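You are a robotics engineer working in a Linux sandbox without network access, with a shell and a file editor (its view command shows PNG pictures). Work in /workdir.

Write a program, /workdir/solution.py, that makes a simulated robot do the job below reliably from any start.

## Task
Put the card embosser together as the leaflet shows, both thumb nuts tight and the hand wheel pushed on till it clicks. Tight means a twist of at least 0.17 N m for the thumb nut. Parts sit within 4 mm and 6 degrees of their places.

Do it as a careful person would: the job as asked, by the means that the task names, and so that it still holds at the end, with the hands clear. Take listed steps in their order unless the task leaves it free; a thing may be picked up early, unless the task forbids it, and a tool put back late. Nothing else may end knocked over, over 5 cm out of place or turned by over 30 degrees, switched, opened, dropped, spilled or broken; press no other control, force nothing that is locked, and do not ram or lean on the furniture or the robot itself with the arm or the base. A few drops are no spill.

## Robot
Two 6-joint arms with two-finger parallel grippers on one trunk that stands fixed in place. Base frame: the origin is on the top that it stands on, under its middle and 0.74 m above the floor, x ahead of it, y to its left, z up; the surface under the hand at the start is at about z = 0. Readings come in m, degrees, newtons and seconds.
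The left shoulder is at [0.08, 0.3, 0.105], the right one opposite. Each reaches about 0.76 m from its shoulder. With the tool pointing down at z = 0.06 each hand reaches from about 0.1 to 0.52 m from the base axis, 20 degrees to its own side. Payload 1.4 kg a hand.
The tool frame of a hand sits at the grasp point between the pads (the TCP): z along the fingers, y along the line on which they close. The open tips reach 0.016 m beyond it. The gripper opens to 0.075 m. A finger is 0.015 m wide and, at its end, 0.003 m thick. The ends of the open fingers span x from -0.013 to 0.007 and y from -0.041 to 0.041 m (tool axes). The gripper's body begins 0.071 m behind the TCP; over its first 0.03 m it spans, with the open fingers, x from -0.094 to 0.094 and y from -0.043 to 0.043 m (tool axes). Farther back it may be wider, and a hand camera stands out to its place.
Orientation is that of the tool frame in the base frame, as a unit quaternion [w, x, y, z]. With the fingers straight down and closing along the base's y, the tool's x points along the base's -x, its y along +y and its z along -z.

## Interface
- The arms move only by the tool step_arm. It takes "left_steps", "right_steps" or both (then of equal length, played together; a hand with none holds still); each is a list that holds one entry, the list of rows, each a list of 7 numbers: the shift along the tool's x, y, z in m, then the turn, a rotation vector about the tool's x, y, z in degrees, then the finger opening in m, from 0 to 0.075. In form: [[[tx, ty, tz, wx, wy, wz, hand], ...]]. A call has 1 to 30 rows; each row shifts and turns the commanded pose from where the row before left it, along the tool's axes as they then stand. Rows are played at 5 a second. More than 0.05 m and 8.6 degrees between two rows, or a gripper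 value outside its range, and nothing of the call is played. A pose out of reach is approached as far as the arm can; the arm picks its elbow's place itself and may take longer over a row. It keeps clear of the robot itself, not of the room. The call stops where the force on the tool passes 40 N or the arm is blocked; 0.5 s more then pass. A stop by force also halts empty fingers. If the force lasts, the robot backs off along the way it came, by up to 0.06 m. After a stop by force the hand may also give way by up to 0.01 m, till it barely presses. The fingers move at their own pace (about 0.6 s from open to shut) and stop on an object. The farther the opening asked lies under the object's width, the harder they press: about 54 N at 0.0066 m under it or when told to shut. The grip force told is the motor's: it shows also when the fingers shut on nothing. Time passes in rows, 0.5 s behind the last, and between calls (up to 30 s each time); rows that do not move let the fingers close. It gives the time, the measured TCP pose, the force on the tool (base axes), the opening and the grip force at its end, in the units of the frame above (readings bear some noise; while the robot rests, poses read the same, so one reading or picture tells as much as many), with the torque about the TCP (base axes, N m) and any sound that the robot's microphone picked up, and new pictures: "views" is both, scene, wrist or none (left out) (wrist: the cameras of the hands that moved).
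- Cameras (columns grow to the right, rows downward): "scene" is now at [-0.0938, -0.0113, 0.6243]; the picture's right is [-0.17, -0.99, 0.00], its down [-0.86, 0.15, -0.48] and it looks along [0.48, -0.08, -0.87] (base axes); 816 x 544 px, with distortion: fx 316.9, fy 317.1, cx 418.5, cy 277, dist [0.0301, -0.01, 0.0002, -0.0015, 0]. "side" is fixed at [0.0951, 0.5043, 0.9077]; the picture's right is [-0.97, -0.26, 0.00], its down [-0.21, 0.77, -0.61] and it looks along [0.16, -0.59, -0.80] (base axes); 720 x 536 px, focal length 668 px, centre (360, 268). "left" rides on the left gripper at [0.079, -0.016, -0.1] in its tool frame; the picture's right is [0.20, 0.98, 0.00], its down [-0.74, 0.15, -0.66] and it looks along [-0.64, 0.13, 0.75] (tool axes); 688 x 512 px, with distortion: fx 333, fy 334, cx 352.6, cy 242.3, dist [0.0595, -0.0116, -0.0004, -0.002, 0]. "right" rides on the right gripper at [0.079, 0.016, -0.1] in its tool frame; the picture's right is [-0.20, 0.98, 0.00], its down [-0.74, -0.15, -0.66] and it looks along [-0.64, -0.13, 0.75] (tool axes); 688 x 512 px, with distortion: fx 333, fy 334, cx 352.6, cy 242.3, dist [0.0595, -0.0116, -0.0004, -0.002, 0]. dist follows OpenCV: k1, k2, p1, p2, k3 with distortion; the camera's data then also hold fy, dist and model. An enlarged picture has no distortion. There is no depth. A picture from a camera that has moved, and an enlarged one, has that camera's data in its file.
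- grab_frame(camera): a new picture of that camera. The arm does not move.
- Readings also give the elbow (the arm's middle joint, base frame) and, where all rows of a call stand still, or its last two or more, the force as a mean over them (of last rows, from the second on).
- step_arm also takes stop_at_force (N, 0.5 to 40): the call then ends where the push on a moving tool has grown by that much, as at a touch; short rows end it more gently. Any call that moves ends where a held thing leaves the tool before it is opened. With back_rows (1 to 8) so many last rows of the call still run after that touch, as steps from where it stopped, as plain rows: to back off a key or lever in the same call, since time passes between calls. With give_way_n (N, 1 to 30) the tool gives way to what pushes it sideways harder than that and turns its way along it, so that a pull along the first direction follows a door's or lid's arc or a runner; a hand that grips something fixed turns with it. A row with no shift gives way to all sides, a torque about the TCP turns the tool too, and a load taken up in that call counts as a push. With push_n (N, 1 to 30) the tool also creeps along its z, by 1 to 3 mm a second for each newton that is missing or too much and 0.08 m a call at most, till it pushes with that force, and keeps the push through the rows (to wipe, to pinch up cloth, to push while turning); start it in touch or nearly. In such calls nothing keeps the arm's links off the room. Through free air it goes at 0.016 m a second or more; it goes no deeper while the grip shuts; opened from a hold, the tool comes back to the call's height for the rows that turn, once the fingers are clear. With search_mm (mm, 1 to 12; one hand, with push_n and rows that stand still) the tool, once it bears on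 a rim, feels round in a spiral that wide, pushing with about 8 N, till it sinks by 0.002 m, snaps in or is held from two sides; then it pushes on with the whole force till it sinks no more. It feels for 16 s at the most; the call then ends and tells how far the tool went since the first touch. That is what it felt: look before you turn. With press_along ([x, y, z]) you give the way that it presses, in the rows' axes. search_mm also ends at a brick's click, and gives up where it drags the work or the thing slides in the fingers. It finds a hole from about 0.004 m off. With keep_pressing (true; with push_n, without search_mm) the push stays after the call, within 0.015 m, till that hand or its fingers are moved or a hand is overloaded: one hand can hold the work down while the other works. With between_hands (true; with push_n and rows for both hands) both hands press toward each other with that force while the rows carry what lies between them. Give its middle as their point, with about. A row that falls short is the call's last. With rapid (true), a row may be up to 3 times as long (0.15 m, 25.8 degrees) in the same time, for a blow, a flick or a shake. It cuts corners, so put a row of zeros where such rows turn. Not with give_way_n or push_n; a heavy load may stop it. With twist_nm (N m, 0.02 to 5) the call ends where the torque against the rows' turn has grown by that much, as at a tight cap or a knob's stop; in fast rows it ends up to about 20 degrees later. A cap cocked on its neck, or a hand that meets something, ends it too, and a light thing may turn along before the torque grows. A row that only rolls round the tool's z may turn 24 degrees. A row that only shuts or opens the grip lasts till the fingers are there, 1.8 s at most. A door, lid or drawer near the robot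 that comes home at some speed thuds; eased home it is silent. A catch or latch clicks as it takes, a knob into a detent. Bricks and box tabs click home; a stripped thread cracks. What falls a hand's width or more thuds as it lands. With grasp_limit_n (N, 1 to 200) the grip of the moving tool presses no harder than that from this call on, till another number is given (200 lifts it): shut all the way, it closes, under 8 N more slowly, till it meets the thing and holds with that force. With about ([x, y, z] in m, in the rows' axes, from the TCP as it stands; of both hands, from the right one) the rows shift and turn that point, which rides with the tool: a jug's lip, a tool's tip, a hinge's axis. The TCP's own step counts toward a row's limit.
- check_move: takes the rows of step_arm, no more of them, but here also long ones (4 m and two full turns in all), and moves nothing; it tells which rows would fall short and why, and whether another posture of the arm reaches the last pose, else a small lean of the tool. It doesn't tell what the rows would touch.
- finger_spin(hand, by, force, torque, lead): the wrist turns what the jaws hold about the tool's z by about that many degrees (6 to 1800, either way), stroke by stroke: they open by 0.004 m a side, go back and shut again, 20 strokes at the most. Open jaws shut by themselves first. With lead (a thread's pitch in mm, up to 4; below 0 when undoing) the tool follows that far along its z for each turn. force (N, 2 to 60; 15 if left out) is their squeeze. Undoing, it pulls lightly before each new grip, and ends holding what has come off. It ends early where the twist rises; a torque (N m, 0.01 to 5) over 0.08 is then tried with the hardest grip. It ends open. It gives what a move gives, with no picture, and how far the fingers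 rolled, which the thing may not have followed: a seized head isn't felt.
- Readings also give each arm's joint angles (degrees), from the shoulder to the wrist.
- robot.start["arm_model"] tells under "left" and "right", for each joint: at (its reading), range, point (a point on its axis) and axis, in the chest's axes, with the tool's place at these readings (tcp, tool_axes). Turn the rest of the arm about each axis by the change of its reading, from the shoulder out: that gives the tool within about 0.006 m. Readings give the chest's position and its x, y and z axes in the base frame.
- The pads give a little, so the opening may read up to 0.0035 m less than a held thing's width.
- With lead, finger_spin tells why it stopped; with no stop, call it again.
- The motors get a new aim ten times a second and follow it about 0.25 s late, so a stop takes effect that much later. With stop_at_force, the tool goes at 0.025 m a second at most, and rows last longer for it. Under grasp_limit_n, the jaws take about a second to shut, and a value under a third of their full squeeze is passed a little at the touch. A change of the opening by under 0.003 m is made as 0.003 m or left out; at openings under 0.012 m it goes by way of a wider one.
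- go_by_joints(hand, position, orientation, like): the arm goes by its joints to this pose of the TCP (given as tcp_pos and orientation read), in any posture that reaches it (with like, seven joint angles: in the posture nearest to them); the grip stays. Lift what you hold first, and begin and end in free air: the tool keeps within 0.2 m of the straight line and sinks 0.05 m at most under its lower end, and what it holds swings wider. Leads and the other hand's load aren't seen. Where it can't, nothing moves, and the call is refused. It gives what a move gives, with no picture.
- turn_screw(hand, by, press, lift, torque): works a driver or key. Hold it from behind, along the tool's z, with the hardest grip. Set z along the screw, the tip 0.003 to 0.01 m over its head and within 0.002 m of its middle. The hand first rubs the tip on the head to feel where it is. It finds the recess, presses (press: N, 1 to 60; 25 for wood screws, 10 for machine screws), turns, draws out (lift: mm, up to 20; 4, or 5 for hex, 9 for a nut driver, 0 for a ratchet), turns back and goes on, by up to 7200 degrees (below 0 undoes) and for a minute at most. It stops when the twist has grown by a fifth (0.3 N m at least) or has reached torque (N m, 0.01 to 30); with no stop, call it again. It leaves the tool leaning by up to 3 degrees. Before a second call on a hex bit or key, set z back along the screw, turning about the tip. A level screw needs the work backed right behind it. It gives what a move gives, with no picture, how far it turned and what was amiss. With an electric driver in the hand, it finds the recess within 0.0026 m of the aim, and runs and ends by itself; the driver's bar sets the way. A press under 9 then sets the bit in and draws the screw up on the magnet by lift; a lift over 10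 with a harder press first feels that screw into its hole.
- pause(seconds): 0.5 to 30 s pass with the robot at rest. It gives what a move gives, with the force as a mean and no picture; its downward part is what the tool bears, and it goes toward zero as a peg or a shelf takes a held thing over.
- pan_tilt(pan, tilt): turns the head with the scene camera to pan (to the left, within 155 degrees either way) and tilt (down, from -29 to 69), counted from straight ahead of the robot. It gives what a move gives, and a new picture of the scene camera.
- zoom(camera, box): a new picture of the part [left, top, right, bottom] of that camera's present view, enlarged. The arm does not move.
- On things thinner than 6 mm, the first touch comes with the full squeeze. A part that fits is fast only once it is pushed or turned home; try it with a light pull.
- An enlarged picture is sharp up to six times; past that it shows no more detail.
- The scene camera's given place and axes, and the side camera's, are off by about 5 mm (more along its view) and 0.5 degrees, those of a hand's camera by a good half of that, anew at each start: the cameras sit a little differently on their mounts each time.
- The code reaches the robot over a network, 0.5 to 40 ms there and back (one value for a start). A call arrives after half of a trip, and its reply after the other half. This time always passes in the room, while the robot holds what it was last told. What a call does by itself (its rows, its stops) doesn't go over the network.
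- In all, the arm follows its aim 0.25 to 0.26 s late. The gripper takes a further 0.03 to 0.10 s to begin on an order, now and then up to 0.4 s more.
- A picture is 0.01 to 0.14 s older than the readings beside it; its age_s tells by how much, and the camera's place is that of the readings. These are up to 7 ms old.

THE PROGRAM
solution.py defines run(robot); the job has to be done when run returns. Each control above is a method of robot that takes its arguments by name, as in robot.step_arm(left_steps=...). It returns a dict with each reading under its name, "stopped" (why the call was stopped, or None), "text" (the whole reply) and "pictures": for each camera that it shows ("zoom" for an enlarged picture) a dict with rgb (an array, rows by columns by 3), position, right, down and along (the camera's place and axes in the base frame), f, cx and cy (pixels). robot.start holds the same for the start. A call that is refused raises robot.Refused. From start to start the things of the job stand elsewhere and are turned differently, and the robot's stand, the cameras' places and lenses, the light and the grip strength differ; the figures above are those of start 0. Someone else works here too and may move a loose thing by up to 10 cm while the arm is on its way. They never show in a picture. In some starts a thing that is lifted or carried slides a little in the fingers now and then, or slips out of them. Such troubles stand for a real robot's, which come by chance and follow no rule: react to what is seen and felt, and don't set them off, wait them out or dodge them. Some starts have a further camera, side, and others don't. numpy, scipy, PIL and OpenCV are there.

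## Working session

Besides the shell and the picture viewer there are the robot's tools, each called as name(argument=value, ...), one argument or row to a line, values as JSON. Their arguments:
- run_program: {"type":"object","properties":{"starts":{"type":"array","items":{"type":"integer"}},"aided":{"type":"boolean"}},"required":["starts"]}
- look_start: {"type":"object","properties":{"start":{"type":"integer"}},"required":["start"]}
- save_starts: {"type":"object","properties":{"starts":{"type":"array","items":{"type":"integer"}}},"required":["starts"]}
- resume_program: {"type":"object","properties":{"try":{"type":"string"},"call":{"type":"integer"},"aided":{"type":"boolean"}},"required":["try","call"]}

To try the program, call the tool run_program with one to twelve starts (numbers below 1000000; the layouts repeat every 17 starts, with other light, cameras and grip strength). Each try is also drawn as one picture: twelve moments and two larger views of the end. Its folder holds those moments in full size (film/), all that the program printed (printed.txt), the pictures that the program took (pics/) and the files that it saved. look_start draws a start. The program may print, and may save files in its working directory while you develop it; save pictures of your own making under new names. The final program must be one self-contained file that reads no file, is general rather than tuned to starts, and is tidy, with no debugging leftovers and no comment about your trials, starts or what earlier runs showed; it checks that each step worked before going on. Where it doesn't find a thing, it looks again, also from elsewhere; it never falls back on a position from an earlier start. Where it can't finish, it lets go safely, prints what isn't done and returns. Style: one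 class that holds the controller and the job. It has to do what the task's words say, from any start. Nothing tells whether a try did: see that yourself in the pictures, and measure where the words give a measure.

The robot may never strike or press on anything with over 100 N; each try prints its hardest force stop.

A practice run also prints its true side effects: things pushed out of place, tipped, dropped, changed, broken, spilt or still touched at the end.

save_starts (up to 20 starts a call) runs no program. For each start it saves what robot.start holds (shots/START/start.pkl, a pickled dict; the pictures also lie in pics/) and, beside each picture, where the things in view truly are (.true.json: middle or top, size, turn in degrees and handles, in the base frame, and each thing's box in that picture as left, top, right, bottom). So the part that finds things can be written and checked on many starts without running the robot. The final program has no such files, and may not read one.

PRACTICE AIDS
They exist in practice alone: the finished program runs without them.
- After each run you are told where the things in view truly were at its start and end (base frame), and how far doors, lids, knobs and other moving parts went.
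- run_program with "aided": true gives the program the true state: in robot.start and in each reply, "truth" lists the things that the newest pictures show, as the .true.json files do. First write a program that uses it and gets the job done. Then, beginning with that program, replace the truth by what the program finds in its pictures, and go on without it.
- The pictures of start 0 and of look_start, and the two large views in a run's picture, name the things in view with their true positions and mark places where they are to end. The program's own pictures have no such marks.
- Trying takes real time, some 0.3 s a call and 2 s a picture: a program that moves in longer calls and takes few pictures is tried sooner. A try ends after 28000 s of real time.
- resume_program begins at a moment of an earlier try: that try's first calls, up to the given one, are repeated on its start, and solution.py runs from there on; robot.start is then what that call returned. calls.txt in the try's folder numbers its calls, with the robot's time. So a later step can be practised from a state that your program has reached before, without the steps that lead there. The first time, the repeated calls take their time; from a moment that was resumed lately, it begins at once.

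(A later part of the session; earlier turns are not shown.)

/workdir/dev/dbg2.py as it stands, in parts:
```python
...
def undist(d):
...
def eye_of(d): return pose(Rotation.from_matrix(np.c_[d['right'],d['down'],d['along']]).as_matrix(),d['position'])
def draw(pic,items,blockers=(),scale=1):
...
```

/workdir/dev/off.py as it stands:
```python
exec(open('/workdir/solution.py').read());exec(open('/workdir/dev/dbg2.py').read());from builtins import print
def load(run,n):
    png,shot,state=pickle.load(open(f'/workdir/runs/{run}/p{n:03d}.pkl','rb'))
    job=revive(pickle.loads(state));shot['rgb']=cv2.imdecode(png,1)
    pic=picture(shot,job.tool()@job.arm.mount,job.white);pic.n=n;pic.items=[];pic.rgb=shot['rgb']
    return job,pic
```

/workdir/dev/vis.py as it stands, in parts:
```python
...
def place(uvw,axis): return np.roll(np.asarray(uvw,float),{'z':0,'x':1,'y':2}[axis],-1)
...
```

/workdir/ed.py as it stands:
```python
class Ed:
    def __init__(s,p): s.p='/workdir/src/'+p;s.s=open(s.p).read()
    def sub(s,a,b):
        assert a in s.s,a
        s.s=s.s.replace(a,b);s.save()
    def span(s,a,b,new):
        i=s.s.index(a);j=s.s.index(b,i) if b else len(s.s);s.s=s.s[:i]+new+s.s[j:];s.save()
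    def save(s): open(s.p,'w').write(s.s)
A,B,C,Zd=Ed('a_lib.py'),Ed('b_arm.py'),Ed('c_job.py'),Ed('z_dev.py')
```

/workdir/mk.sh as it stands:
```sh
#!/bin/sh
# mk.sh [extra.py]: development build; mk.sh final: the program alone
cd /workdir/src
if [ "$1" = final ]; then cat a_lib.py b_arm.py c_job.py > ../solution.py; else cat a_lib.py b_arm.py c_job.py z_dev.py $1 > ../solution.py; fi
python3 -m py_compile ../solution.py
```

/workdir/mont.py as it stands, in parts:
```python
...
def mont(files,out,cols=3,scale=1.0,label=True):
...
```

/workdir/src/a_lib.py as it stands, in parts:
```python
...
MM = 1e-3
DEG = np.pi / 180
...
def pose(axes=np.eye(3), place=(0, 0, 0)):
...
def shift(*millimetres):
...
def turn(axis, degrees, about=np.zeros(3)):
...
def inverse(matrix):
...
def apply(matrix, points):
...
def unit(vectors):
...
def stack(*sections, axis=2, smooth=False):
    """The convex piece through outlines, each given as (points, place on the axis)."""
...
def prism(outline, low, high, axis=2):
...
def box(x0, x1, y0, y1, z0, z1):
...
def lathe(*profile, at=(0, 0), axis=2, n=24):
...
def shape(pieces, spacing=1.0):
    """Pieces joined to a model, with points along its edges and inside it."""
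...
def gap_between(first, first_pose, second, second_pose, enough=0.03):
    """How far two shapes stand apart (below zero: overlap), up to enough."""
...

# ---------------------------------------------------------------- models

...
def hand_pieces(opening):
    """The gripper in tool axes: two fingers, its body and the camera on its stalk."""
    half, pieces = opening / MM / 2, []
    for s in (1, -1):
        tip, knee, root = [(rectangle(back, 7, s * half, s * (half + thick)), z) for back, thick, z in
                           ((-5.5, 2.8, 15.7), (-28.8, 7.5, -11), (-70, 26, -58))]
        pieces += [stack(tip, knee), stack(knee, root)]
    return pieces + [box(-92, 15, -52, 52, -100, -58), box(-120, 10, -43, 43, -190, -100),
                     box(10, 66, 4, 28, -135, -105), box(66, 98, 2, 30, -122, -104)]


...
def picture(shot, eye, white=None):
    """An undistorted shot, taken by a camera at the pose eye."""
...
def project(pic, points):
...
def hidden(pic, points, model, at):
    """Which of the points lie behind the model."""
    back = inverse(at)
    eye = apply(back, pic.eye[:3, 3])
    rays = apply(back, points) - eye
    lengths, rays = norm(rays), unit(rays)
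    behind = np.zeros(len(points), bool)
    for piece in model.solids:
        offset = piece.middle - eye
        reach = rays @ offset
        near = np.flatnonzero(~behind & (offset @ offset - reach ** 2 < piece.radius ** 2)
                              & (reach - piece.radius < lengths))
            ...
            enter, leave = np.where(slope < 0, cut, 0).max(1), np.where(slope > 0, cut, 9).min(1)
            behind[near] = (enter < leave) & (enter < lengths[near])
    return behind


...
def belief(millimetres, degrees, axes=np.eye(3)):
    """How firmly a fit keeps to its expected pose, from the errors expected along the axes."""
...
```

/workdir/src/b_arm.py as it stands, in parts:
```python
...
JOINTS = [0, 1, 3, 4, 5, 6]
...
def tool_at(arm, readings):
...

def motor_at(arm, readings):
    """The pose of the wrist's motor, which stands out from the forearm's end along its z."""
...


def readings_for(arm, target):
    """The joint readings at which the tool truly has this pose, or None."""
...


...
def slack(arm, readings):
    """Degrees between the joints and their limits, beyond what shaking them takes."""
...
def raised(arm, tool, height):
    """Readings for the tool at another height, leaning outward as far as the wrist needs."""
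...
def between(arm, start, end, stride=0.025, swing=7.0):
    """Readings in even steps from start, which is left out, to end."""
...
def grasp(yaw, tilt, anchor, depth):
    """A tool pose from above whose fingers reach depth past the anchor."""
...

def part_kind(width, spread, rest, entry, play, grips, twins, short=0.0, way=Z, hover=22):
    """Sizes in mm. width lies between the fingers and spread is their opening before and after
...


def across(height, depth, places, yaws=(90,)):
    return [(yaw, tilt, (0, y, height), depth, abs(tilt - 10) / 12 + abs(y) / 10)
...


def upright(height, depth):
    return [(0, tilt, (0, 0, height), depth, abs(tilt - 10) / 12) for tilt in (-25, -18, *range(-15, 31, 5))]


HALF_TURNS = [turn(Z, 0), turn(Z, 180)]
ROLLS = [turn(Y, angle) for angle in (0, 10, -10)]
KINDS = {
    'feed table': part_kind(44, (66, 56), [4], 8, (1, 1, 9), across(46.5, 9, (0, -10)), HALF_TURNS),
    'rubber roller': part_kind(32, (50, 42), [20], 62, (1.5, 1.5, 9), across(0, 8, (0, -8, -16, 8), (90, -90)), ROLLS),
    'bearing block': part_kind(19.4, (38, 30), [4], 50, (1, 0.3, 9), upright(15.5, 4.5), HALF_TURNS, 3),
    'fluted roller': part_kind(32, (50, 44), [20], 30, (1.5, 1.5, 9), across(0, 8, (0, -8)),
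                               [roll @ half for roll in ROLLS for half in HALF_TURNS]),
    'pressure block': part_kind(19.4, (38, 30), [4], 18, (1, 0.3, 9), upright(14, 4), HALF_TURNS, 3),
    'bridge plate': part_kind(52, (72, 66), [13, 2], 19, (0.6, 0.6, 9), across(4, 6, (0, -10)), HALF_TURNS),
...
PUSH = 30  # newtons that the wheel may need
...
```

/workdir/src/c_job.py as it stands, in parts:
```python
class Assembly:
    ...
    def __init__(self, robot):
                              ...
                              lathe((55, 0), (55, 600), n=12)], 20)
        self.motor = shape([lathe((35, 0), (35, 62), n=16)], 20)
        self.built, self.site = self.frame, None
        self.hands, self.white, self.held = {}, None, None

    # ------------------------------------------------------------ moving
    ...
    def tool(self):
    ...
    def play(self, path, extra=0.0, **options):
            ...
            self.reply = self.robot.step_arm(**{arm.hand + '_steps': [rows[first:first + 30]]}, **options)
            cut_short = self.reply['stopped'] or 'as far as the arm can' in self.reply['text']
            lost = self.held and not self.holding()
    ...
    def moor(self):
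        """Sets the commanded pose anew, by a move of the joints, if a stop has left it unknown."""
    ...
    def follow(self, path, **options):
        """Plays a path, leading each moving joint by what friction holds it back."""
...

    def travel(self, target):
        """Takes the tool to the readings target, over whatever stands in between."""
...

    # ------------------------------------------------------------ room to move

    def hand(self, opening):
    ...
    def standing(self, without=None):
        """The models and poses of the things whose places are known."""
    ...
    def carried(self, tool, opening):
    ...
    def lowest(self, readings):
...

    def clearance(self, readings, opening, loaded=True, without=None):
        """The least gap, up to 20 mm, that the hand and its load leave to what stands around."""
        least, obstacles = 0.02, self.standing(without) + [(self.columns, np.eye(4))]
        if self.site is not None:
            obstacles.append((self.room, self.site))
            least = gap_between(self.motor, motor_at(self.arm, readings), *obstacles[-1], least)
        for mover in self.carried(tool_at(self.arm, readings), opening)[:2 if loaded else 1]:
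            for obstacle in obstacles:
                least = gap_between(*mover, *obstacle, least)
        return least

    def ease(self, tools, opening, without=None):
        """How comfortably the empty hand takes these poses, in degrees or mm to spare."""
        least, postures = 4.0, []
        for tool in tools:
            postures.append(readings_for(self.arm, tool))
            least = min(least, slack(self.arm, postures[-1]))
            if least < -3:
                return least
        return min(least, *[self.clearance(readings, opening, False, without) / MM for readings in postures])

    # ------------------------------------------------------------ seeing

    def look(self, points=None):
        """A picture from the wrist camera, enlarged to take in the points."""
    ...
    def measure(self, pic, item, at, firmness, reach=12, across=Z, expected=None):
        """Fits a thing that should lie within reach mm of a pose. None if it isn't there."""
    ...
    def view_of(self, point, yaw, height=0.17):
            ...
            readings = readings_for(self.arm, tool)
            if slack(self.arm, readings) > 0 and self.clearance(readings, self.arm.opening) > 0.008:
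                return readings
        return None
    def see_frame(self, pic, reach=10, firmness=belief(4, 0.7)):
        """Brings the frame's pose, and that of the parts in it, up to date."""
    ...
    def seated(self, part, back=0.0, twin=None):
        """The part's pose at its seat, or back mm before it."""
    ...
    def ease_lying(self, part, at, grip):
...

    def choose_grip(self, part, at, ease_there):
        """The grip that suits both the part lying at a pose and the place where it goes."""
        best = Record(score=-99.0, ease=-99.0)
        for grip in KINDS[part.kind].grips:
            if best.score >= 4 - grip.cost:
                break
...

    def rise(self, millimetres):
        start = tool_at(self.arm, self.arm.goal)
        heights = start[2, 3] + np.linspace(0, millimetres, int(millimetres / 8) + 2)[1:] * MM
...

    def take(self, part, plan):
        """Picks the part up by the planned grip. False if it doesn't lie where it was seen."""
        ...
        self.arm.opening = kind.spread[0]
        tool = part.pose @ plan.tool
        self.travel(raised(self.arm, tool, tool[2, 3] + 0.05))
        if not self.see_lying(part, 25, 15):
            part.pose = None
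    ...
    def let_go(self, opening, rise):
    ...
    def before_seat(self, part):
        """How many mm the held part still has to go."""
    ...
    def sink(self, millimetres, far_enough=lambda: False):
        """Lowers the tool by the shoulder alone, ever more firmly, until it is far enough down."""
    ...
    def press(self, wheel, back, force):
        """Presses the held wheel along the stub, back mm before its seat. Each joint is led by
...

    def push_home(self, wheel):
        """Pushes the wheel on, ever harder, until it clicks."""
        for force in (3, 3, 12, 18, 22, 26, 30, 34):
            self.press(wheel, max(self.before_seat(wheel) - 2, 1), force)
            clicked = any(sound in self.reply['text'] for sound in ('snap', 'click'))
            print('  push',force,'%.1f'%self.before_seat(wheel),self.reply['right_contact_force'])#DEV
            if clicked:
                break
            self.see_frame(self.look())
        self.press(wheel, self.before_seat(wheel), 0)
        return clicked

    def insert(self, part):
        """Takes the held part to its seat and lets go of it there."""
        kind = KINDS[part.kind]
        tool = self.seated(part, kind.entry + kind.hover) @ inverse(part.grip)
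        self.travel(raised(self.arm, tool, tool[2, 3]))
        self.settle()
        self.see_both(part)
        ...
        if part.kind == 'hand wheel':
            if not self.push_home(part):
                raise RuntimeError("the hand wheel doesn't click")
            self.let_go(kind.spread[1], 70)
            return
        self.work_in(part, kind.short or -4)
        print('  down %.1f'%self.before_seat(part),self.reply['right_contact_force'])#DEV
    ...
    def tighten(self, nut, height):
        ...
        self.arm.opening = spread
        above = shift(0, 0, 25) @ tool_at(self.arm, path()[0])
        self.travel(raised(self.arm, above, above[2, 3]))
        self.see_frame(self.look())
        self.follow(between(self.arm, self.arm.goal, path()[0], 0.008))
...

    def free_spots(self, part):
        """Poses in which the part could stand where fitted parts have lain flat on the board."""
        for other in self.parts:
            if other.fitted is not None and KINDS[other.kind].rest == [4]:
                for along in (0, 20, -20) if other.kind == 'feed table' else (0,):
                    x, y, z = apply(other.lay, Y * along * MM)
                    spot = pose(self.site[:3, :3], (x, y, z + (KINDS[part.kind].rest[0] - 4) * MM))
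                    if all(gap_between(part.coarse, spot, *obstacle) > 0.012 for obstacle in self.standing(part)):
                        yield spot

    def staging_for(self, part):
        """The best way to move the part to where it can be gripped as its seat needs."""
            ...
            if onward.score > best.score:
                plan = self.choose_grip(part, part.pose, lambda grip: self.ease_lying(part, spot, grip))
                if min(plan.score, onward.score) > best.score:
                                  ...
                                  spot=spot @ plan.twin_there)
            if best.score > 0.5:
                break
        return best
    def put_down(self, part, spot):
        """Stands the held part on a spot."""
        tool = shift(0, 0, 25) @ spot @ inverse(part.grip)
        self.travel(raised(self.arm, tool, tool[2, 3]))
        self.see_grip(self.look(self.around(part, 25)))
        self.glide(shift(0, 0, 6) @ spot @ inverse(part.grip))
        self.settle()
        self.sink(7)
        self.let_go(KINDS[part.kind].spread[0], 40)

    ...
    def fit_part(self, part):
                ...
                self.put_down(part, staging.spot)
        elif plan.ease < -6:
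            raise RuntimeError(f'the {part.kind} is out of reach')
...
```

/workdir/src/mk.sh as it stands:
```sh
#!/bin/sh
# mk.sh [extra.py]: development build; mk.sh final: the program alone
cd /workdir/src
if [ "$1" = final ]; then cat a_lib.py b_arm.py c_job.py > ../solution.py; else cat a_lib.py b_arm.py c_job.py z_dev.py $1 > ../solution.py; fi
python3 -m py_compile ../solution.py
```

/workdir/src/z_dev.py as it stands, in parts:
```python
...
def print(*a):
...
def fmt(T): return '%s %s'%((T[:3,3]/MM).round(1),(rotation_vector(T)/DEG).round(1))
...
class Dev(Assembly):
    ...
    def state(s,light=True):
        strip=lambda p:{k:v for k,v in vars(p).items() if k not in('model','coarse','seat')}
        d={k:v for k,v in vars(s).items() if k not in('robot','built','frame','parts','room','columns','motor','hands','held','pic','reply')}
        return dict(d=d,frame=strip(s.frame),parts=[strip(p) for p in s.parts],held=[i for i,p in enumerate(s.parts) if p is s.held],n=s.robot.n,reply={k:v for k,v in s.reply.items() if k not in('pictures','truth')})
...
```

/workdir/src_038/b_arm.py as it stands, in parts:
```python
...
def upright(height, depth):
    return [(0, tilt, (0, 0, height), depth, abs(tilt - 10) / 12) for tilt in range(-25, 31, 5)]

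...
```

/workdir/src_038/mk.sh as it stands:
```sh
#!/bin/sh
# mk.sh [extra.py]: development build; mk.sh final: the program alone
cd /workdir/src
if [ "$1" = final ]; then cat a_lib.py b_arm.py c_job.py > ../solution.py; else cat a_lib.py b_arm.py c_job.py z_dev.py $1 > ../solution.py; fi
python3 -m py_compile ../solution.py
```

View /workdir/v/a.png

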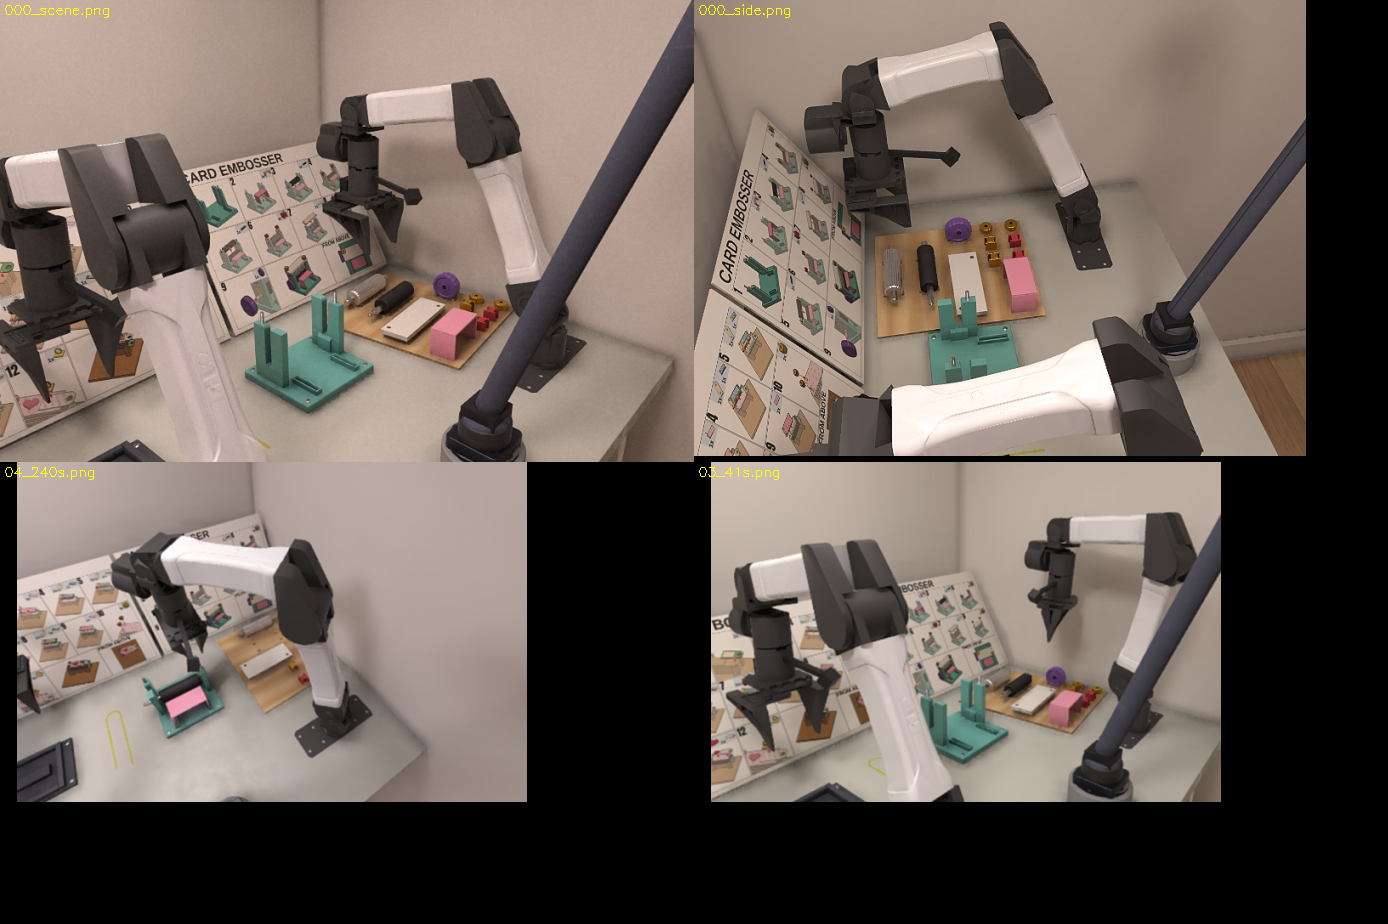

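```bash
cd /workdir/dev && cat > t51.py <<'E'
exec(open('/workdir/dev/off.py').read())
job,_=load('040_start19',20);arm=job.arm
rows=[]
for run in ('038_start14','040_start22','040_start30','040_start19'):
  for f in sorted(glob.glob(f'../runs/{run}/p*.pkl')):
    S=pickle.loads(pickle.load(open(f,'rb'))[2]);arm=S['d']['arm'];r=np.array(S['reply']['right_joint angles'])[JOINTS]*DEG
    L=np.eye(4)
    for i in range(3): L=L@turn(arm.axes[i],(r-arm.zero)[i]/DEG,arm.points[i])
    e=apply(L,arm.points[2]);w=apply(L,arm.points[3]);u=unit(w-e);ax=L[:3,:3]@arm.axes[2];up=np.cross(u,ax)
    rows.append(((e[1]+.452)/MM,run,f[-7:-4],(r/DEG).round(),np.round([-v[1] for v in (u,ax,up)],2),(w[1]+.452)/MM))
rows.sort(key=lambda r:r[0])
seen=set()
for r in rows:
    k=(r[1],int(r[3][0]/4),int(r[3][1]/6))
    if k not in seen and r[0]<125: seen.add(k);print('%.0f'%r[0],*r[1:5],'wrist %.0f'%r[5])
E
python3 t51.py
```

```text
88 038_start14 019 [ 28. -36. 103.  84.  85. -55.] [-0.38 -0.88  0.28] wrist 185
89 040_start19 062 [ 31. -33.  99.  84.  88.  -7.] [-0.4  -0.86  0.31] wrist 190
92 040_start22 121 [ 35. -28. 135.  60.  99.  30.] [-0.58 -0.82 -0.03] wrist 237
92 040_start19 020 [ 25. -38. 100.  86.  88. -30.] [-0.32 -0.91  0.28] wrist 172
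93 038_start14 122 [ 28. -34. 138.  59.  96.  28.] [-0.46 -0.89 -0.01] wrist 211
109 038_start14 241 [ 25. -28. 136.  61.  93.  26.] [-0.42 -0.91 -0.03] wrist 215
109 040_start22 021 [ 36. -21. 125.  72.  81. -56.] [-0.58 -0.81 -0.  ] wrist 256
115 038_start14 025 [ 29. -21. 125.  75.  79. -60.] [-0.49 -0.87 -0.  ] wrist 238
119 038_start14 194 [ 23. -23. 133.  64.  92.  25.] [-0.39 -0.92 -0.04] wrist 218
119 040_start22 195 [ 30. -19. 130.  65.  93.  26.] [-0.49 -0.87 -0.06] wrist 244
123 040_start22 200 [ 30. -17. 140.  50.  93.  26.] [-0.47 -0.87 -0.17] wrist 242
```

```bash
cd /workdir && ls runs/040_start22/o2[2-5]*.jpg | tr '\n' ' '; grep -A8 "== call 219" runs/040_start22/log.txt | cut -c1-300; python3 - <<'E'
import cv2,glob
from mont import mont
f=cv2.imread('/workdir/runs/040_start22/film.png');print(f.shape)
fs=sorted(glob.glob('/workdir/runs/040_start22/film/*'))
ims=[cv2.resize(cv2.imread(x)[100:350,200:550],None,fx=1.7,fy=1.7) for x in fs[8:12]]
mont(ims,'/workdir/v/a.png',2,1)
E
```

```text
runs/040_start22/o221.jpg runs/040_start22/o224.jpg runs/040_start22/o226.jpg runs/040_start22/o228.jpg runs/040_start22/o230.jpg runs/040_start22/o235.jpg runs/040_start22/o238.jpg runs/040_start22/o240.jpg runs/040_start22/o242.jpg runs/040_start22/o244.jpg runs/040_start22/o248.jpg runs/040_start22/o251.jpg runs/040_start22/o253.jpg runs/040_start22/o255.jpg runs/040_start22/o257.jpg == call 219 t 484 real 276 pressure block
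  plan pressure block ease -6.0 [ 3.6  0.  25.1] [ 0. 18.  0.] [ 188.8 -336.1    3.6] [-0.7  0.4 -1.8]
  stage -0.4 ('[ 3.6  0.  25.1] [ 0. 18.  0.]', '[ 209.4 -205.6    4.2] [0.  0.  0.1]')
  grasp miss [ 1.26 -0.07 -7.41] [-0.1  -0.18  0.63]
  grasp miss [ 0.13  1.67 -6.75] [ 0.77 -0.02 -0.19]
  grasp miss [-0.76  1.63 -5.94] [ 0.95  0.42 -0.03]
  grasp miss [-0.86  1.8  -6.69] [ 1.04 -0.04 -0.01]
  ! 231 step_arm None right hand out of reach, approached as far as the arm can: row 3 (row 3: the arm would meet the robot's body; short by 0.004 m and 1.0 degrees)
== call 232 t 518 real 294 pressure block
(1000, 1280, 3)
```

View /workdir/v/a.png

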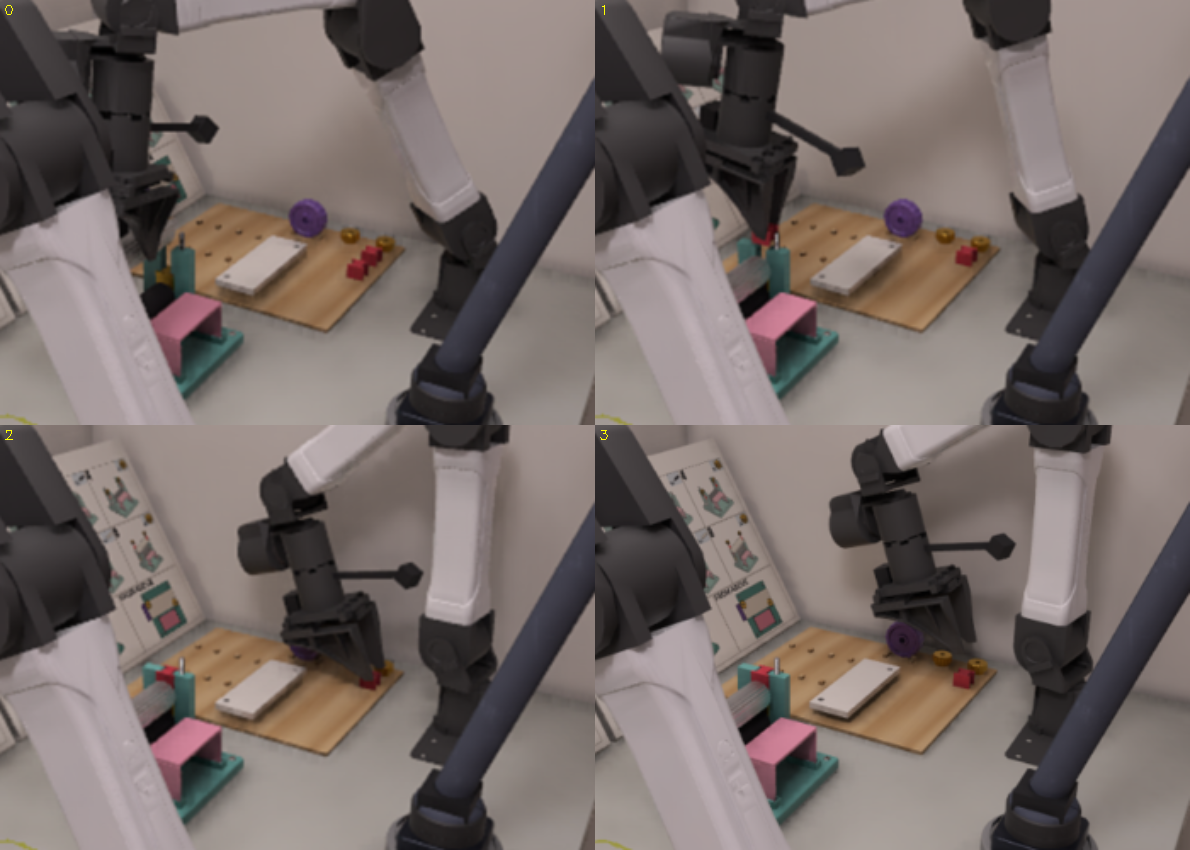

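```bash
cd /workdir/dev && cat > t52.py <<'E'
exec(open('/workdir/dev/off.py').read())
for n in (224,228,238,244,257):
    job,pic=load('040_start22',n);p=job.parts[6];f=job.measure(pic,p,p.pose,belief((8,8,3),(1,1,8)),8)
    w=f.pose@inverse(pose(turn(Z,-2)[:3,:3],(.188,-.333,.004)))@pose(turn(Z,-2)[:3,:3],(.292,-.368,.030))
    T=job.tool();print(n,'gap %.1f'%(gap_between(job.hand(.038),T,job.parts[10].coarse,w)/MM),'wheel in tool',fmt(inverse(T)@w),'surveyed',fmt(inverse(T)@job.parts[10].pose))
ims=[]
for n in (2,5,13,14):
    S=pickle.load(open(f'../shots/{n}/start.pkl','rb'));j=Dev(Record(start=S,n=0));d=undist(S['pictures']['side']);pic=picture(d,eye_of(d));T=j.tool()
    im=draw(pic,[(shape(hand_pieces(.075),1),T)],scale=3);u,v=(project(pic,apply(T,np.array([0,0,-.07])))*3).astype(int);ims.append(im[max(v-230,0):v+230,max(u-300,0):u+300])
mont(ims,'../v/a.png',2,1)
E
python3 t52.py
```

```text
224 gap 6.4 wheel in tool [-100.1  -30.2  -26.1] [  0.9 161.8   0.3] surveyed [-100.5  -31.4  -28.3] [ -0.6 160.8  -0.9]
228 gap 7.2 wheel in tool [-97.8 -29.6 -25.1] [  0.2 162.4  -1.3] surveyed [-98.1 -30.7 -27.1] [ -1.  161.5  -2.2]
238 gap 6.1 wheel in tool [-102.6  -30.   -27. ] [  0.4 161.3   0.4] surveyed [-102.9  -31.1  -29. ] [ -0.9 160.3  -0.6]
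244 gap 6.4 wheel in tool [-100.5  -29.2  -26. ] [  0.3 161.2  -1.5] surveyed [-99.4 -29.9 -28.5] [ -0.8 160.4  -2.2]
257 gap 6.1 wheel in tool [-102.4  -31.5  -27.2] [ -0.3 160.3  -0.1] surveyed [-100.3  -30.6  -28.8] [ -1.4 159.5  -0.9]
```

View /workdir/v/a.png

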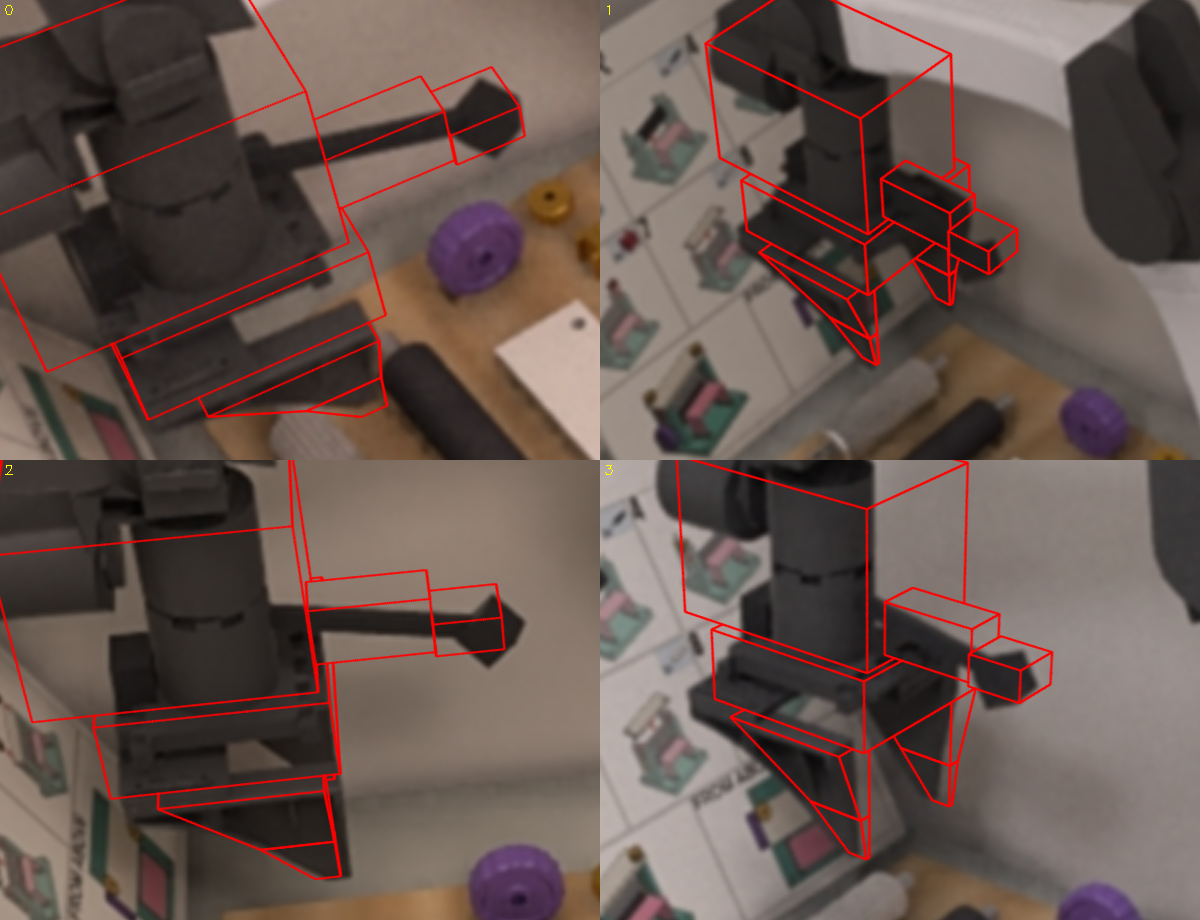

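```bash
cd /workdir && python3 - <<'E'
from ed import *
A.sub("pieces += [stack(tip, knee), stack(knee, root)]","pieces += [stack(tip, knee), stack(knee, root), box(-93, -30, s * half, s * (half + 27), -62, -50)]")
A.sub("box(10, 66, 4, 28, -135, -105), box(66, 98, 2, 30, -122, -104)]","box(10, 70, 4, 28, -135, -105),\n                     prism([(-108, 70), (-94, 86), (-108, 98), (-114, 98), (-124, 84)], 2, 30, axis=1)]")
A.sub("behind[near] = (enter < leave) & (enter < lengths[near])","behind[near] = (0 < enter) & (enter < leave) & (enter < lengths[near])")
B.span("def motor_at(arm, readings):","def readings_for(",'''def elbow_and_motor(arm, readings):
    """The poses of the elbow and of the wrist's motor, which stands out along its z."""
    link = np.eye(4)
    for index, angle in enumerate((readings + arm.offset - arm.zero)[:4]):
        link = link @ turn(arm.axes[index], angle / DEG, arm.points[index])
        if index == 1:
            elbow = pose(place=apply(link, arm.points[2]))
    return elbow, link @ pose(np.c_[arm.axes[3], np.cross(arm.axes[3], arm.axes[4]), -arm.axes[4]], arm.points[4])


''')
B.sub('''HALF_TURNS =''','''def block_grips(height, depth):
    """Across the block's two flanges or, at a cost, over the ends of one of them."""
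    return upright(height, depth) + [(yaw, tilt, (0, y, height), depth, 3)
                                     for yaw in (90, -90) for tilt in (0, 10) for y in (8, -8)]


HALF_TURNS =''')
B.sub("upright(15.5, 4.5)","block_grips(15.5, 4.5)");B.sub("upright(14, 4)","block_grips(14, 4)")
B.sub("for tilt in (-25, -18, *range(-15, 31, 5))]","for tilt in range(-25, 31, 5)]")
C.sub("        self.motor = shape([lathe((35, 0), (35, 62), n=16)], 20)\n","        self.bulges = [shape([lathe((93, 0), (93, 1))], 30), shape([lathe((35, 0), (35, 62), n=16)], 20)]\n")
Zd.sub("'motor',","'bulges',")
C.sub("        self.hands, self.white, self.held = {}, None, None\n","        self.hands, self.white, self.held, self.clicked = {}, None, None, False\n")
C.sub("            cut_short = self.reply['stopped']","            self.clicked |= any(sound in self.reply['text'] for sound in ('snap', 'click'))\n            cut_short = self.reply['stopped']")
C.span("    def travel(self, target):","    # ------------------------------------------------------------ room to move",
'''    def at_height(self, tool, height):
        """Readings for the tool at a height, drawn outward as far as the elbow and the camera need."""
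        outward = unit((tool[:3, 3] - self.arm.points[0]) * (1, 1, 0))
        options = []
        for way in range(0, 80, 8):
            readings = raised(self.arm, shift(outward * way) @ tool, height)
            if readings is not None:
                options.append((self.room_gap(readings, self.arm.opening) - 0.1 * way * MM, way, readings))
                if options[-1][0] > -0.1 * way * MM or options[-1][0] < options[0][0]:
                    break
        return max(options)[2] if options else None

    def ladder(self, readings, height, stride=0.02):
        """Readings from these up to a height."""
        tool = tool_at(self.arm, readings)
        heights = np.linspace(tool[2, 3], height, int((height - tool[2, 3]) / stride + 0.9) + 1)[1:]
        return [readings] + [self.at_height(tool, z) for z in heights]

    def rise(self, millimetres):
        path = self.ladder(self.arm.goal, tool_at(self.arm, self.arm.goal)[2, 3] + millimetres * MM, 0.008)
        self.follow([readings for readings in path if readings is not None])

    def travel(self, target):
        """Takes the tool to the readings target, over whatever stands in between."""
        arm = self.arm
        if target is None:
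            raise RuntimeError('the way is out of reach')
        self.moor()

        def gaps(path):
            return np.min([(self.clearance(step, arm.opening), self.room_gap(step, arm.opening)) for step in path], 0)

        need = np.minimum((0.018, 0.006), gaps([arm.goal, target]) - 0.002)
        low = max(tool_at(arm, end)[2, 3] for end in (arm.goal, target))
        best = Record(margin=-np.inf, stops=None)
        for height in np.arange(low, max(low, 0.26) + 0.01, 0.02):
            up, down = self.ladder(arm.goal, height), self.ladder(target, height)
            if any(readings is None for readings in up + down):
                continue
            over = between(arm, up[-1], down[-1])
            if len(over) <= 3 or min(self.lowest(readings) for readings in over) > 0.07:
                gap = gaps(over)
                if (gap > np.minimum(need, 0) - 0.002).all() and (gap - need).min() > best.margin:
                    best = Record(margin=(gap - need).min(), stops=up + down[::-1])
                if best.margin > 0:
                    break
        if best.stops is None:
            raise RuntimeError('there is no clear way')
        self.follow([step for a, b in zip(best.stops, best.stops[1:]) for step in between(arm, a, b)])

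    def hover(self, tool, millimetres=0):
        self.travel(self.at_height(tool, tool[2, 3] + millimetres * MM))

''')
C.span("    def clearance(self, readings","    # ------------------------------------------------------------ seeing",
'''    def clearance(self, readings, opening, loaded=True, without=None):
        """The gap that the hand and its load leave to the frame and the parts."""
        return least_gap(self.carried(tool_at(self.arm, readings), opening)[:1 + loaded], self.standing(without))

    def room_gap(self, readings, opening, loaded=True):
        """The gap that the arm and its load leave to the room and to the robot's columns."""
        movers = self.carried(tool_at(self.arm, readings), opening)[:1 + loaded]
        gap = least_gap(movers, [(self.columns, np.eye(4))])
        if self.site is None:
            return gap
        bulges = list(zip(self.bulges, elbow_and_motor(self.arm, readings)))
        return min(gap, least_gap(movers + bulges, [(self.room, self.site)]))

    def ease(self, tools, opening, without=None):
        """How comfortably the empty hand takes these poses, in degrees or mm to spare."""
        postures = [readings_for(self.arm, tool) for tool in tools]
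        least = min(4.0, *[slack(self.arm, readings) for readings in postures])
        for readings in postures:
            if least > -8:
                least = min(least, self.room_gap(readings, opening, False) / MM,
                            self.clearance(readings, opening, False, without) / MM)
        return least

''')
A.sub('''# ---------------------------------------------------------------- models''','''def least_gap(movers, obstacles, enough=0.02):
    """The least gap, up to enough, between two lists of shapes with their poses."""
    for mover in movers:
        for obstacle in obstacles:
            enough = gap_between(*mover, *obstacle, enough)
    return enough


# ---------------------------------------------------------------- models''')
C.sub("            if slack(self.arm, readings) > 0 and self.clearance(readings, self.arm.opening) > 0.008:\n",
"            if slack(self.arm, readings) > 0 and min(self.clearance(readings, self.arm.opening),\n                                                     self.room_gap(readings, self.arm.opening)) > 0.008:\n")
C.span("    def rise(self, millimetres):\n        start","    def take(self","")
C.sub("        tool = part.pose @ plan.tool\n        self.travel(raised(self.arm, tool, tool[2, 3] + 0.05))\n","        self.hover(part.pose @ plan.tool, 50)\n")
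C.sub("        tool = self.seated(part, kind.entry + kind.hover) @ inverse(part.grip)\n        self.travel(raised(self.arm, tool, tool[2, 3]))\n","        self.hover(self.seated(part, kind.entry + kind.hover) @ inverse(part.grip))\n")
C.sub("        above = shift(0, 0, 25) @ tool_at(self.arm, path()[0])\n        self.travel(raised(self.arm, above, above[2, 3]))\n","        self.hover(tool_at(self.arm, path()[0]), 25)\n")
C.sub("        tool = shift(0, 0, 25) @ spot @ inverse(part.grip)\n        self.travel(raised(self.arm, tool, tool[2, 3]))\n","        self.hover(spot @ inverse(part.grip), 25)\n")
C.span("    def push_home(self, wheel):","    def insert(self",'''    def push_home(self, wheel):
        """Pushes the wheel on, ever harder, until it clicks."""
        self.clicked = False
        for force in (3, 3, 12, 17, 21, 25, PUSH):
            self.press(wheel, max(self.before_seat(wheel) - 2, 1), force)
            print('  push',force,'%.1f'%self.before_seat(wheel),self.reply['right_contact_force'])#DEV
            if self.clicked or self.arm.adrift:
                break
            self.see_frame(self.look())
        self.press(wheel, self.before_seat(wheel), 0)

''')
C.sub('''            if not self.push_home(part):
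                raise RuntimeError("the hand wheel doesn't click")
            self.let_go(kind.spread[1], 70)
            return
''','''            self.push_home(part)
            self.let_go(kind.spread[1], 70)
            return
''')
E
grep -n "raised(" src/c_job.py; ./mk.sh && cd dev && (python3 t22.py 0 1 2 3 4 5 6 7 8 > /tmp/a.txt 2>&1 & python3 t22.py 9 10 11 12 13 14 15 16 > /tmp/b.txt 2>&1; wait); cat /tmp/a.txt /tmp/b.txt
```

```text
114:            readings = raised(self.arm, shift(outward * way) @ tool, height)
0 U fee 4.0 rub 3.9 bea 3.6 bea 3.1 flu 4.0 pre 2.3 pre -4.0>2.2 bri 4.0 thu 4.0 (-0,10) thu 3.8 (-0,20) han 3.3 (90,-10) 4s
1 U fee 4.0 rub 3.9 bea 3.6 bea 3.1 flu 4.0 pre -1.4>2.6 pre -4.0>2.2 bri 4.0 thu 4.0 (-0,10) thu 4.0 (-0,20) han 3.3 (90,-10) 4s
2 S fee 4.0 rub 3.7 bea 3.7 bea -0.5>-1.5 flu 4.0 pre -3.8>2.6 pre -2.7>-2.0 bri 4.0 thu 3.3 (-0,-10) thu 3.2 (-0,-25) han 2.3 (90,-10) 16s
3 U fee 4.0 rub 3.9 bea 3.6 bea 3.1 flu 4.0 pre 2.6 pre -4.0>2.2 bri 4.0 thu 4.0 (-0,10) thu 4.0 (-0,20) han 3.3 (90,-10) 3s
4 U fee 4.0 rub 3.9 bea 3.6 bea 3.1 flu 4.0 pre 2.6 pre -1.6>2.2 bri 4.0 thu 3.1 (-0,5) thu 2.7 (-0,30) han 3.3 (90,-10) 7s
5 S fee 4.0 rub 3.6 bea 0.8 bea -0.6>2.2 flu 4.0 pre -3.8>2.6 pre -0.5>2.2 bri 4.0 thu 3.7 (-0,5) thu 2.9 (-0,25) han 2.3 (90,-10) 8s
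6 U fee 4.0 rub 3.9 bea 3.6 bea 3.1 flu 4.0 pre 0.9 pre -4.0>2.2 bri 4.0 thu 4.0 (-0,10) thu 4.0 (-0,20) han 3.3 (90,-10) 4s
7 U fee 4.0 rub 3.9 bea 3.6 bear ? flu 4.0 pre 2.6 pre -4.0>2.2 bri 4.0 thu 4.0 (-0,10) thu 4.0 (-0,20) han 3.3 (90,-10) 3s
8 U fee 4.0 rub 3.9 bea 3.6 bea 3.1 flu 4.0 pre 2.6 pre -4.0>2.2 bri 4.0 thu 4.0 (-0,10) thu 4.0 (-0,20) han 3.3 (90,-10) 4s
9 U fee 4.0 rub 3.9 bea 3.6 bea 3.1 flu 4.0 pre -1.3>2.6 pre -4.0>2.2 bri 4.0 thu 4.0 (-0,10) thu 4.0 (-0,20) han 3.3 (90,-10) 4s
10 U fee 4.0 rub 3.9 bea 3.6 bea 3.1 flu 4.0 pre 2.6 pre -1.8>1.4 bri 4.0 thu 4.0 (-0,10) thu 2.7 (-0,25) han 3.3 (90,-10) 5s
11 U fee 4.0 rub 3.9 bea 3.6 bea 3.1 flu 4.0 pre -3.8>2.6 pre -4.0>2.2 bri 4.0 thu 4.0 (-0,10) thu 3.8 (-0,20) han 3.3 (90,-10) 4s
12 U fee 4.0 rub 3.9 bea 3.6 bea 3.1 flu 4.0 pre 2.9 pre -4.0>2.2 bri 4.0 thu 4.0 (-0,10) thu 4.0 (-0,20) han 3.3 (90,-10) 3s
13 S fee 4.0 rub 3.6 bea 3.6 bea -4.5>2.3 flu 4.0 pre 2.6 pre -2.7>2.2 bri 4.0 thu 3.8 (-0,10) thu 3.4 (-0,20) han 2.3 (90,-10) 6s
14 S fee 4.0 rub 3.6 bea 3.9 bea -0.5>2.3 flu 4.0 pre -3.8>2.6 pre -2.7>2.2 bri 4.0 thu 3.2 (-0,-10) thu 3.2 (-0,-25) han 1.2 (90,-13) 10s
15 U fee 4.0 rub 3.9 bea 3.6 bear ? flu 4.0 pre 2.6 pre -4.0>2.2 bri 4.0 thu 3.1 (-0,5) thu 3.9 (-0,30) han 3.3 (90,-10) 5s
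16 U fee 4.0 rub 3.9 bea 3.6 bea 3.1 flu 4.0 pre 2.6 pre -6.8>2.2 bri 4.0 thu 3.0 (-0,5) thu 3.9 (-0,30) han 3.3 (90,-10) 5s
```

```bash
cd /workdir && python3 - <<'E'
from ed import *
B.span("def part_kind(","def across(",'''def part_kind(width, spread, rest, entry, play, grips, twins, short=0.0, way=Z, hover=22, spare=()):
    """Sizes in mm. width lies between the fingers and spread is their opening before and after
    the grip. rest lists the heights at which the part lies. It first meets the frame entry from
    its seat, along way, may then be off by play (along the frame's axes), and is let go short of
    the seat. twins are the turns that leave it looking the same. The spare grips serve only to
    move it to a better place."""
    def ranked(options):
        return [Record(tool=grasp(*grip), cost=cost) for *grip, cost in sorted(options, key=lambda grip: grip[-1])]

    return Record(width=width * MM, spread=np.array(spread) * MM, rest=rest, entry=entry, way=way, short=short,
                  hover=hover, play=np.array(play) * MM, twins=twins, grips=ranked(grips), spare=ranked(spare))


''')
B.span("def block_grips(","HALF_TURNS =",'''def end_on(height, depth):
    return [(yaw, tilt, (0, y, height), depth, 3) for yaw in (90, -90) for tilt in (0, 10) for y in (8, -8)]


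''')
B.sub("block_grips(15.5, 4.5), HALF_TURNS, 3)","upright(15.5, 4.5), HALF_TURNS, 3,\n                               spare=end_on(15.5, 4.5))")
B.sub("block_grips(14, 4), HALF_TURNS, 3)","upright(14, 4), HALF_TURNS, 3,\n                                spare=end_on(14, 4))")
C.sub("    def choose_grip(self, part, at, ease_there):","    def choose_grip(self, part, at, ease_there, spare=()):")
C.sub("        for grip in KINDS[part.kind].grips:\n","        for grip in [*KINDS[part.kind].grips, *spare]:\n")
C.span("    def free_spots(self, part):","    def staging_for",'''    def free_spots(self, part):
        """Poses in which the part could stand on the bare table before the frame."""
        for x, y in ((-145, -35), (-135, -55), (-160, -10), (-145, 20)):
            spot = self.site @ shift(x, y, KINDS[part.kind].rest[0] - 4)
            if least_gap([(part.coarse, spot)], self.standing(part)) > 0.015:
                yield spot

''')
C.sub("plan = self.choose_grip(part, part.pose, lambda grip: self.ease_lying(part, spot, grip))","plan = self.choose_grip(part, part.pose, lambda grip: self.ease_lying(part, spot, grip),\n                                        KINDS[part.kind].spare)")
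C.sub("        self.sink(7)\n","        self.sink(8)\n")
C.sub("elif plan.ease < -6:","elif plan.ease < -3:")
C.sub("            if best.score > 0.5:\n","            if best.ease > 1.5:\n")
E
./mk.sh && cd dev && (python3 t22.py 0 1 2 3 4 5 6 7 8 > /tmp/a.txt 2>&1 & python3 t22.py 9 10 11 12 13 14 15 16 > /tmp/b.txt 2>&1; wait); cat /tmp/a.txt /tmp/b.txt | sed 's/fee 4.0 rub 3..//; s/flu 4.0//; s/bri 4.0//'
```

```text
0 U  bea 3.6 bea 3.1  pre 2.3 pre -12.0>2.2  thu 4.0 (-0,10) thu 3.8 (-0,20) han 3.3 (90,-10) 3s
1 U  bea 3.6 bea 3.1  pre -1.4>2.6 pre -12.0>2.2  thu 4.0 (-0,10) thu 4.0 (-0,20) han 3.3 (90,-10) 4s
2 S  bea 3.7 bea -0.5>2.4  pre -9.8>-2.2 pre -0.5>0.3  thu 3.3 (-0,-10) thu 3.2 (-0,-25) han 2.3 (90,-10) 14s
3 U  bea 3.6 bea 3.1  pre 2.6 pre -11.6>2.2  thu 4.0 (-0,10) thu 4.0 (-0,20) han 3.3 (90,-10) 3s
4 U  bea 3.6 bea 3.1  pre 2.6 pre -1.6>2.2  thu 3.1 (-0,5) thu 2.7 (-0,30) han 3.3 (90,-10) 6s
5 S  bea 0.8 bea -0.6>2.3  pre -11.2>2.6 pre -0.5>2.2  thu 3.7 (-0,5) thu 2.9 (-0,25) han 2.3 (90,-10) 7s
6 U  bea 3.6 bea 3.1  pre 0.9 pre -12.5>2.2  thu 4.0 (-0,10) thu 4.0 (-0,20) han 3.3 (90,-10) 3s
7 U  bea 3.6 bear ?  pre 2.6 pre -11.5>2.2  thu 4.0 (-0,10) thu 4.0 (-0,20) han 3.3 (90,-10) 3s
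8 U  bea 3.6 bea 3.1  pre 2.6 pre -11.6>2.2  thu 4.0 (-0,10) thu 4.0 (-0,20) han 3.3 (90,-10) 3s
9 U  bea 3.6 bea 3.1  pre -1.3>2.6 pre -12.2>2.2  thu 4.0 (-0,10) thu 4.0 (-0,20) han 3.3 (90,-10) 4s
10 U  bea 3.6 bea 3.1  pre 2.6 pre -1.8>2.2  thu 4.0 (-0,10) thu 2.7 (-0,25) han 3.3 (90,-10) 5s
11 U  bea 3.6 bea 3.1  pre -8.0>2.6 pre -11.6>2.2  thu 4.0 (-0,10) thu 3.8 (-0,20) han 3.3 (90,-10) 4s
12 U  bea 3.6 bea 3.1  pre 2.9 pre -9.5>2.2  thu 4.0 (-0,10) thu 4.0 (-0,20) han 3.3 (90,-10) 3s
13 S  bea 3.6 bea -4.5>2.3  pre 2.6 pre -2.7>2.2  thu 3.8 (-0,10) thu 3.4 (-0,20) han 2.3 (90,-10) 5s
14 S  bea 3.9 bea -0.5>2.3  pre -9.9>2.6 pre -0.5>2.2  thu 3.2 (-0,-10) thu 3.2 (-0,-25) han 1.2 (90,-13) 9s
15 U  bea 3.6 bear ?  pre 2.6 pre -12.0>2.2  thu 3.1 (-0,5) thu 3.9 (-0,30) han 3.3 (90,-10) 5s
16 U  bea 3.6 bea 3.1  pre 2.6 pre -6.8>2.2  thu 3.0 (-0,5) thu 3.9 (-0,30) han 3.3 (90,-10) 5s
```

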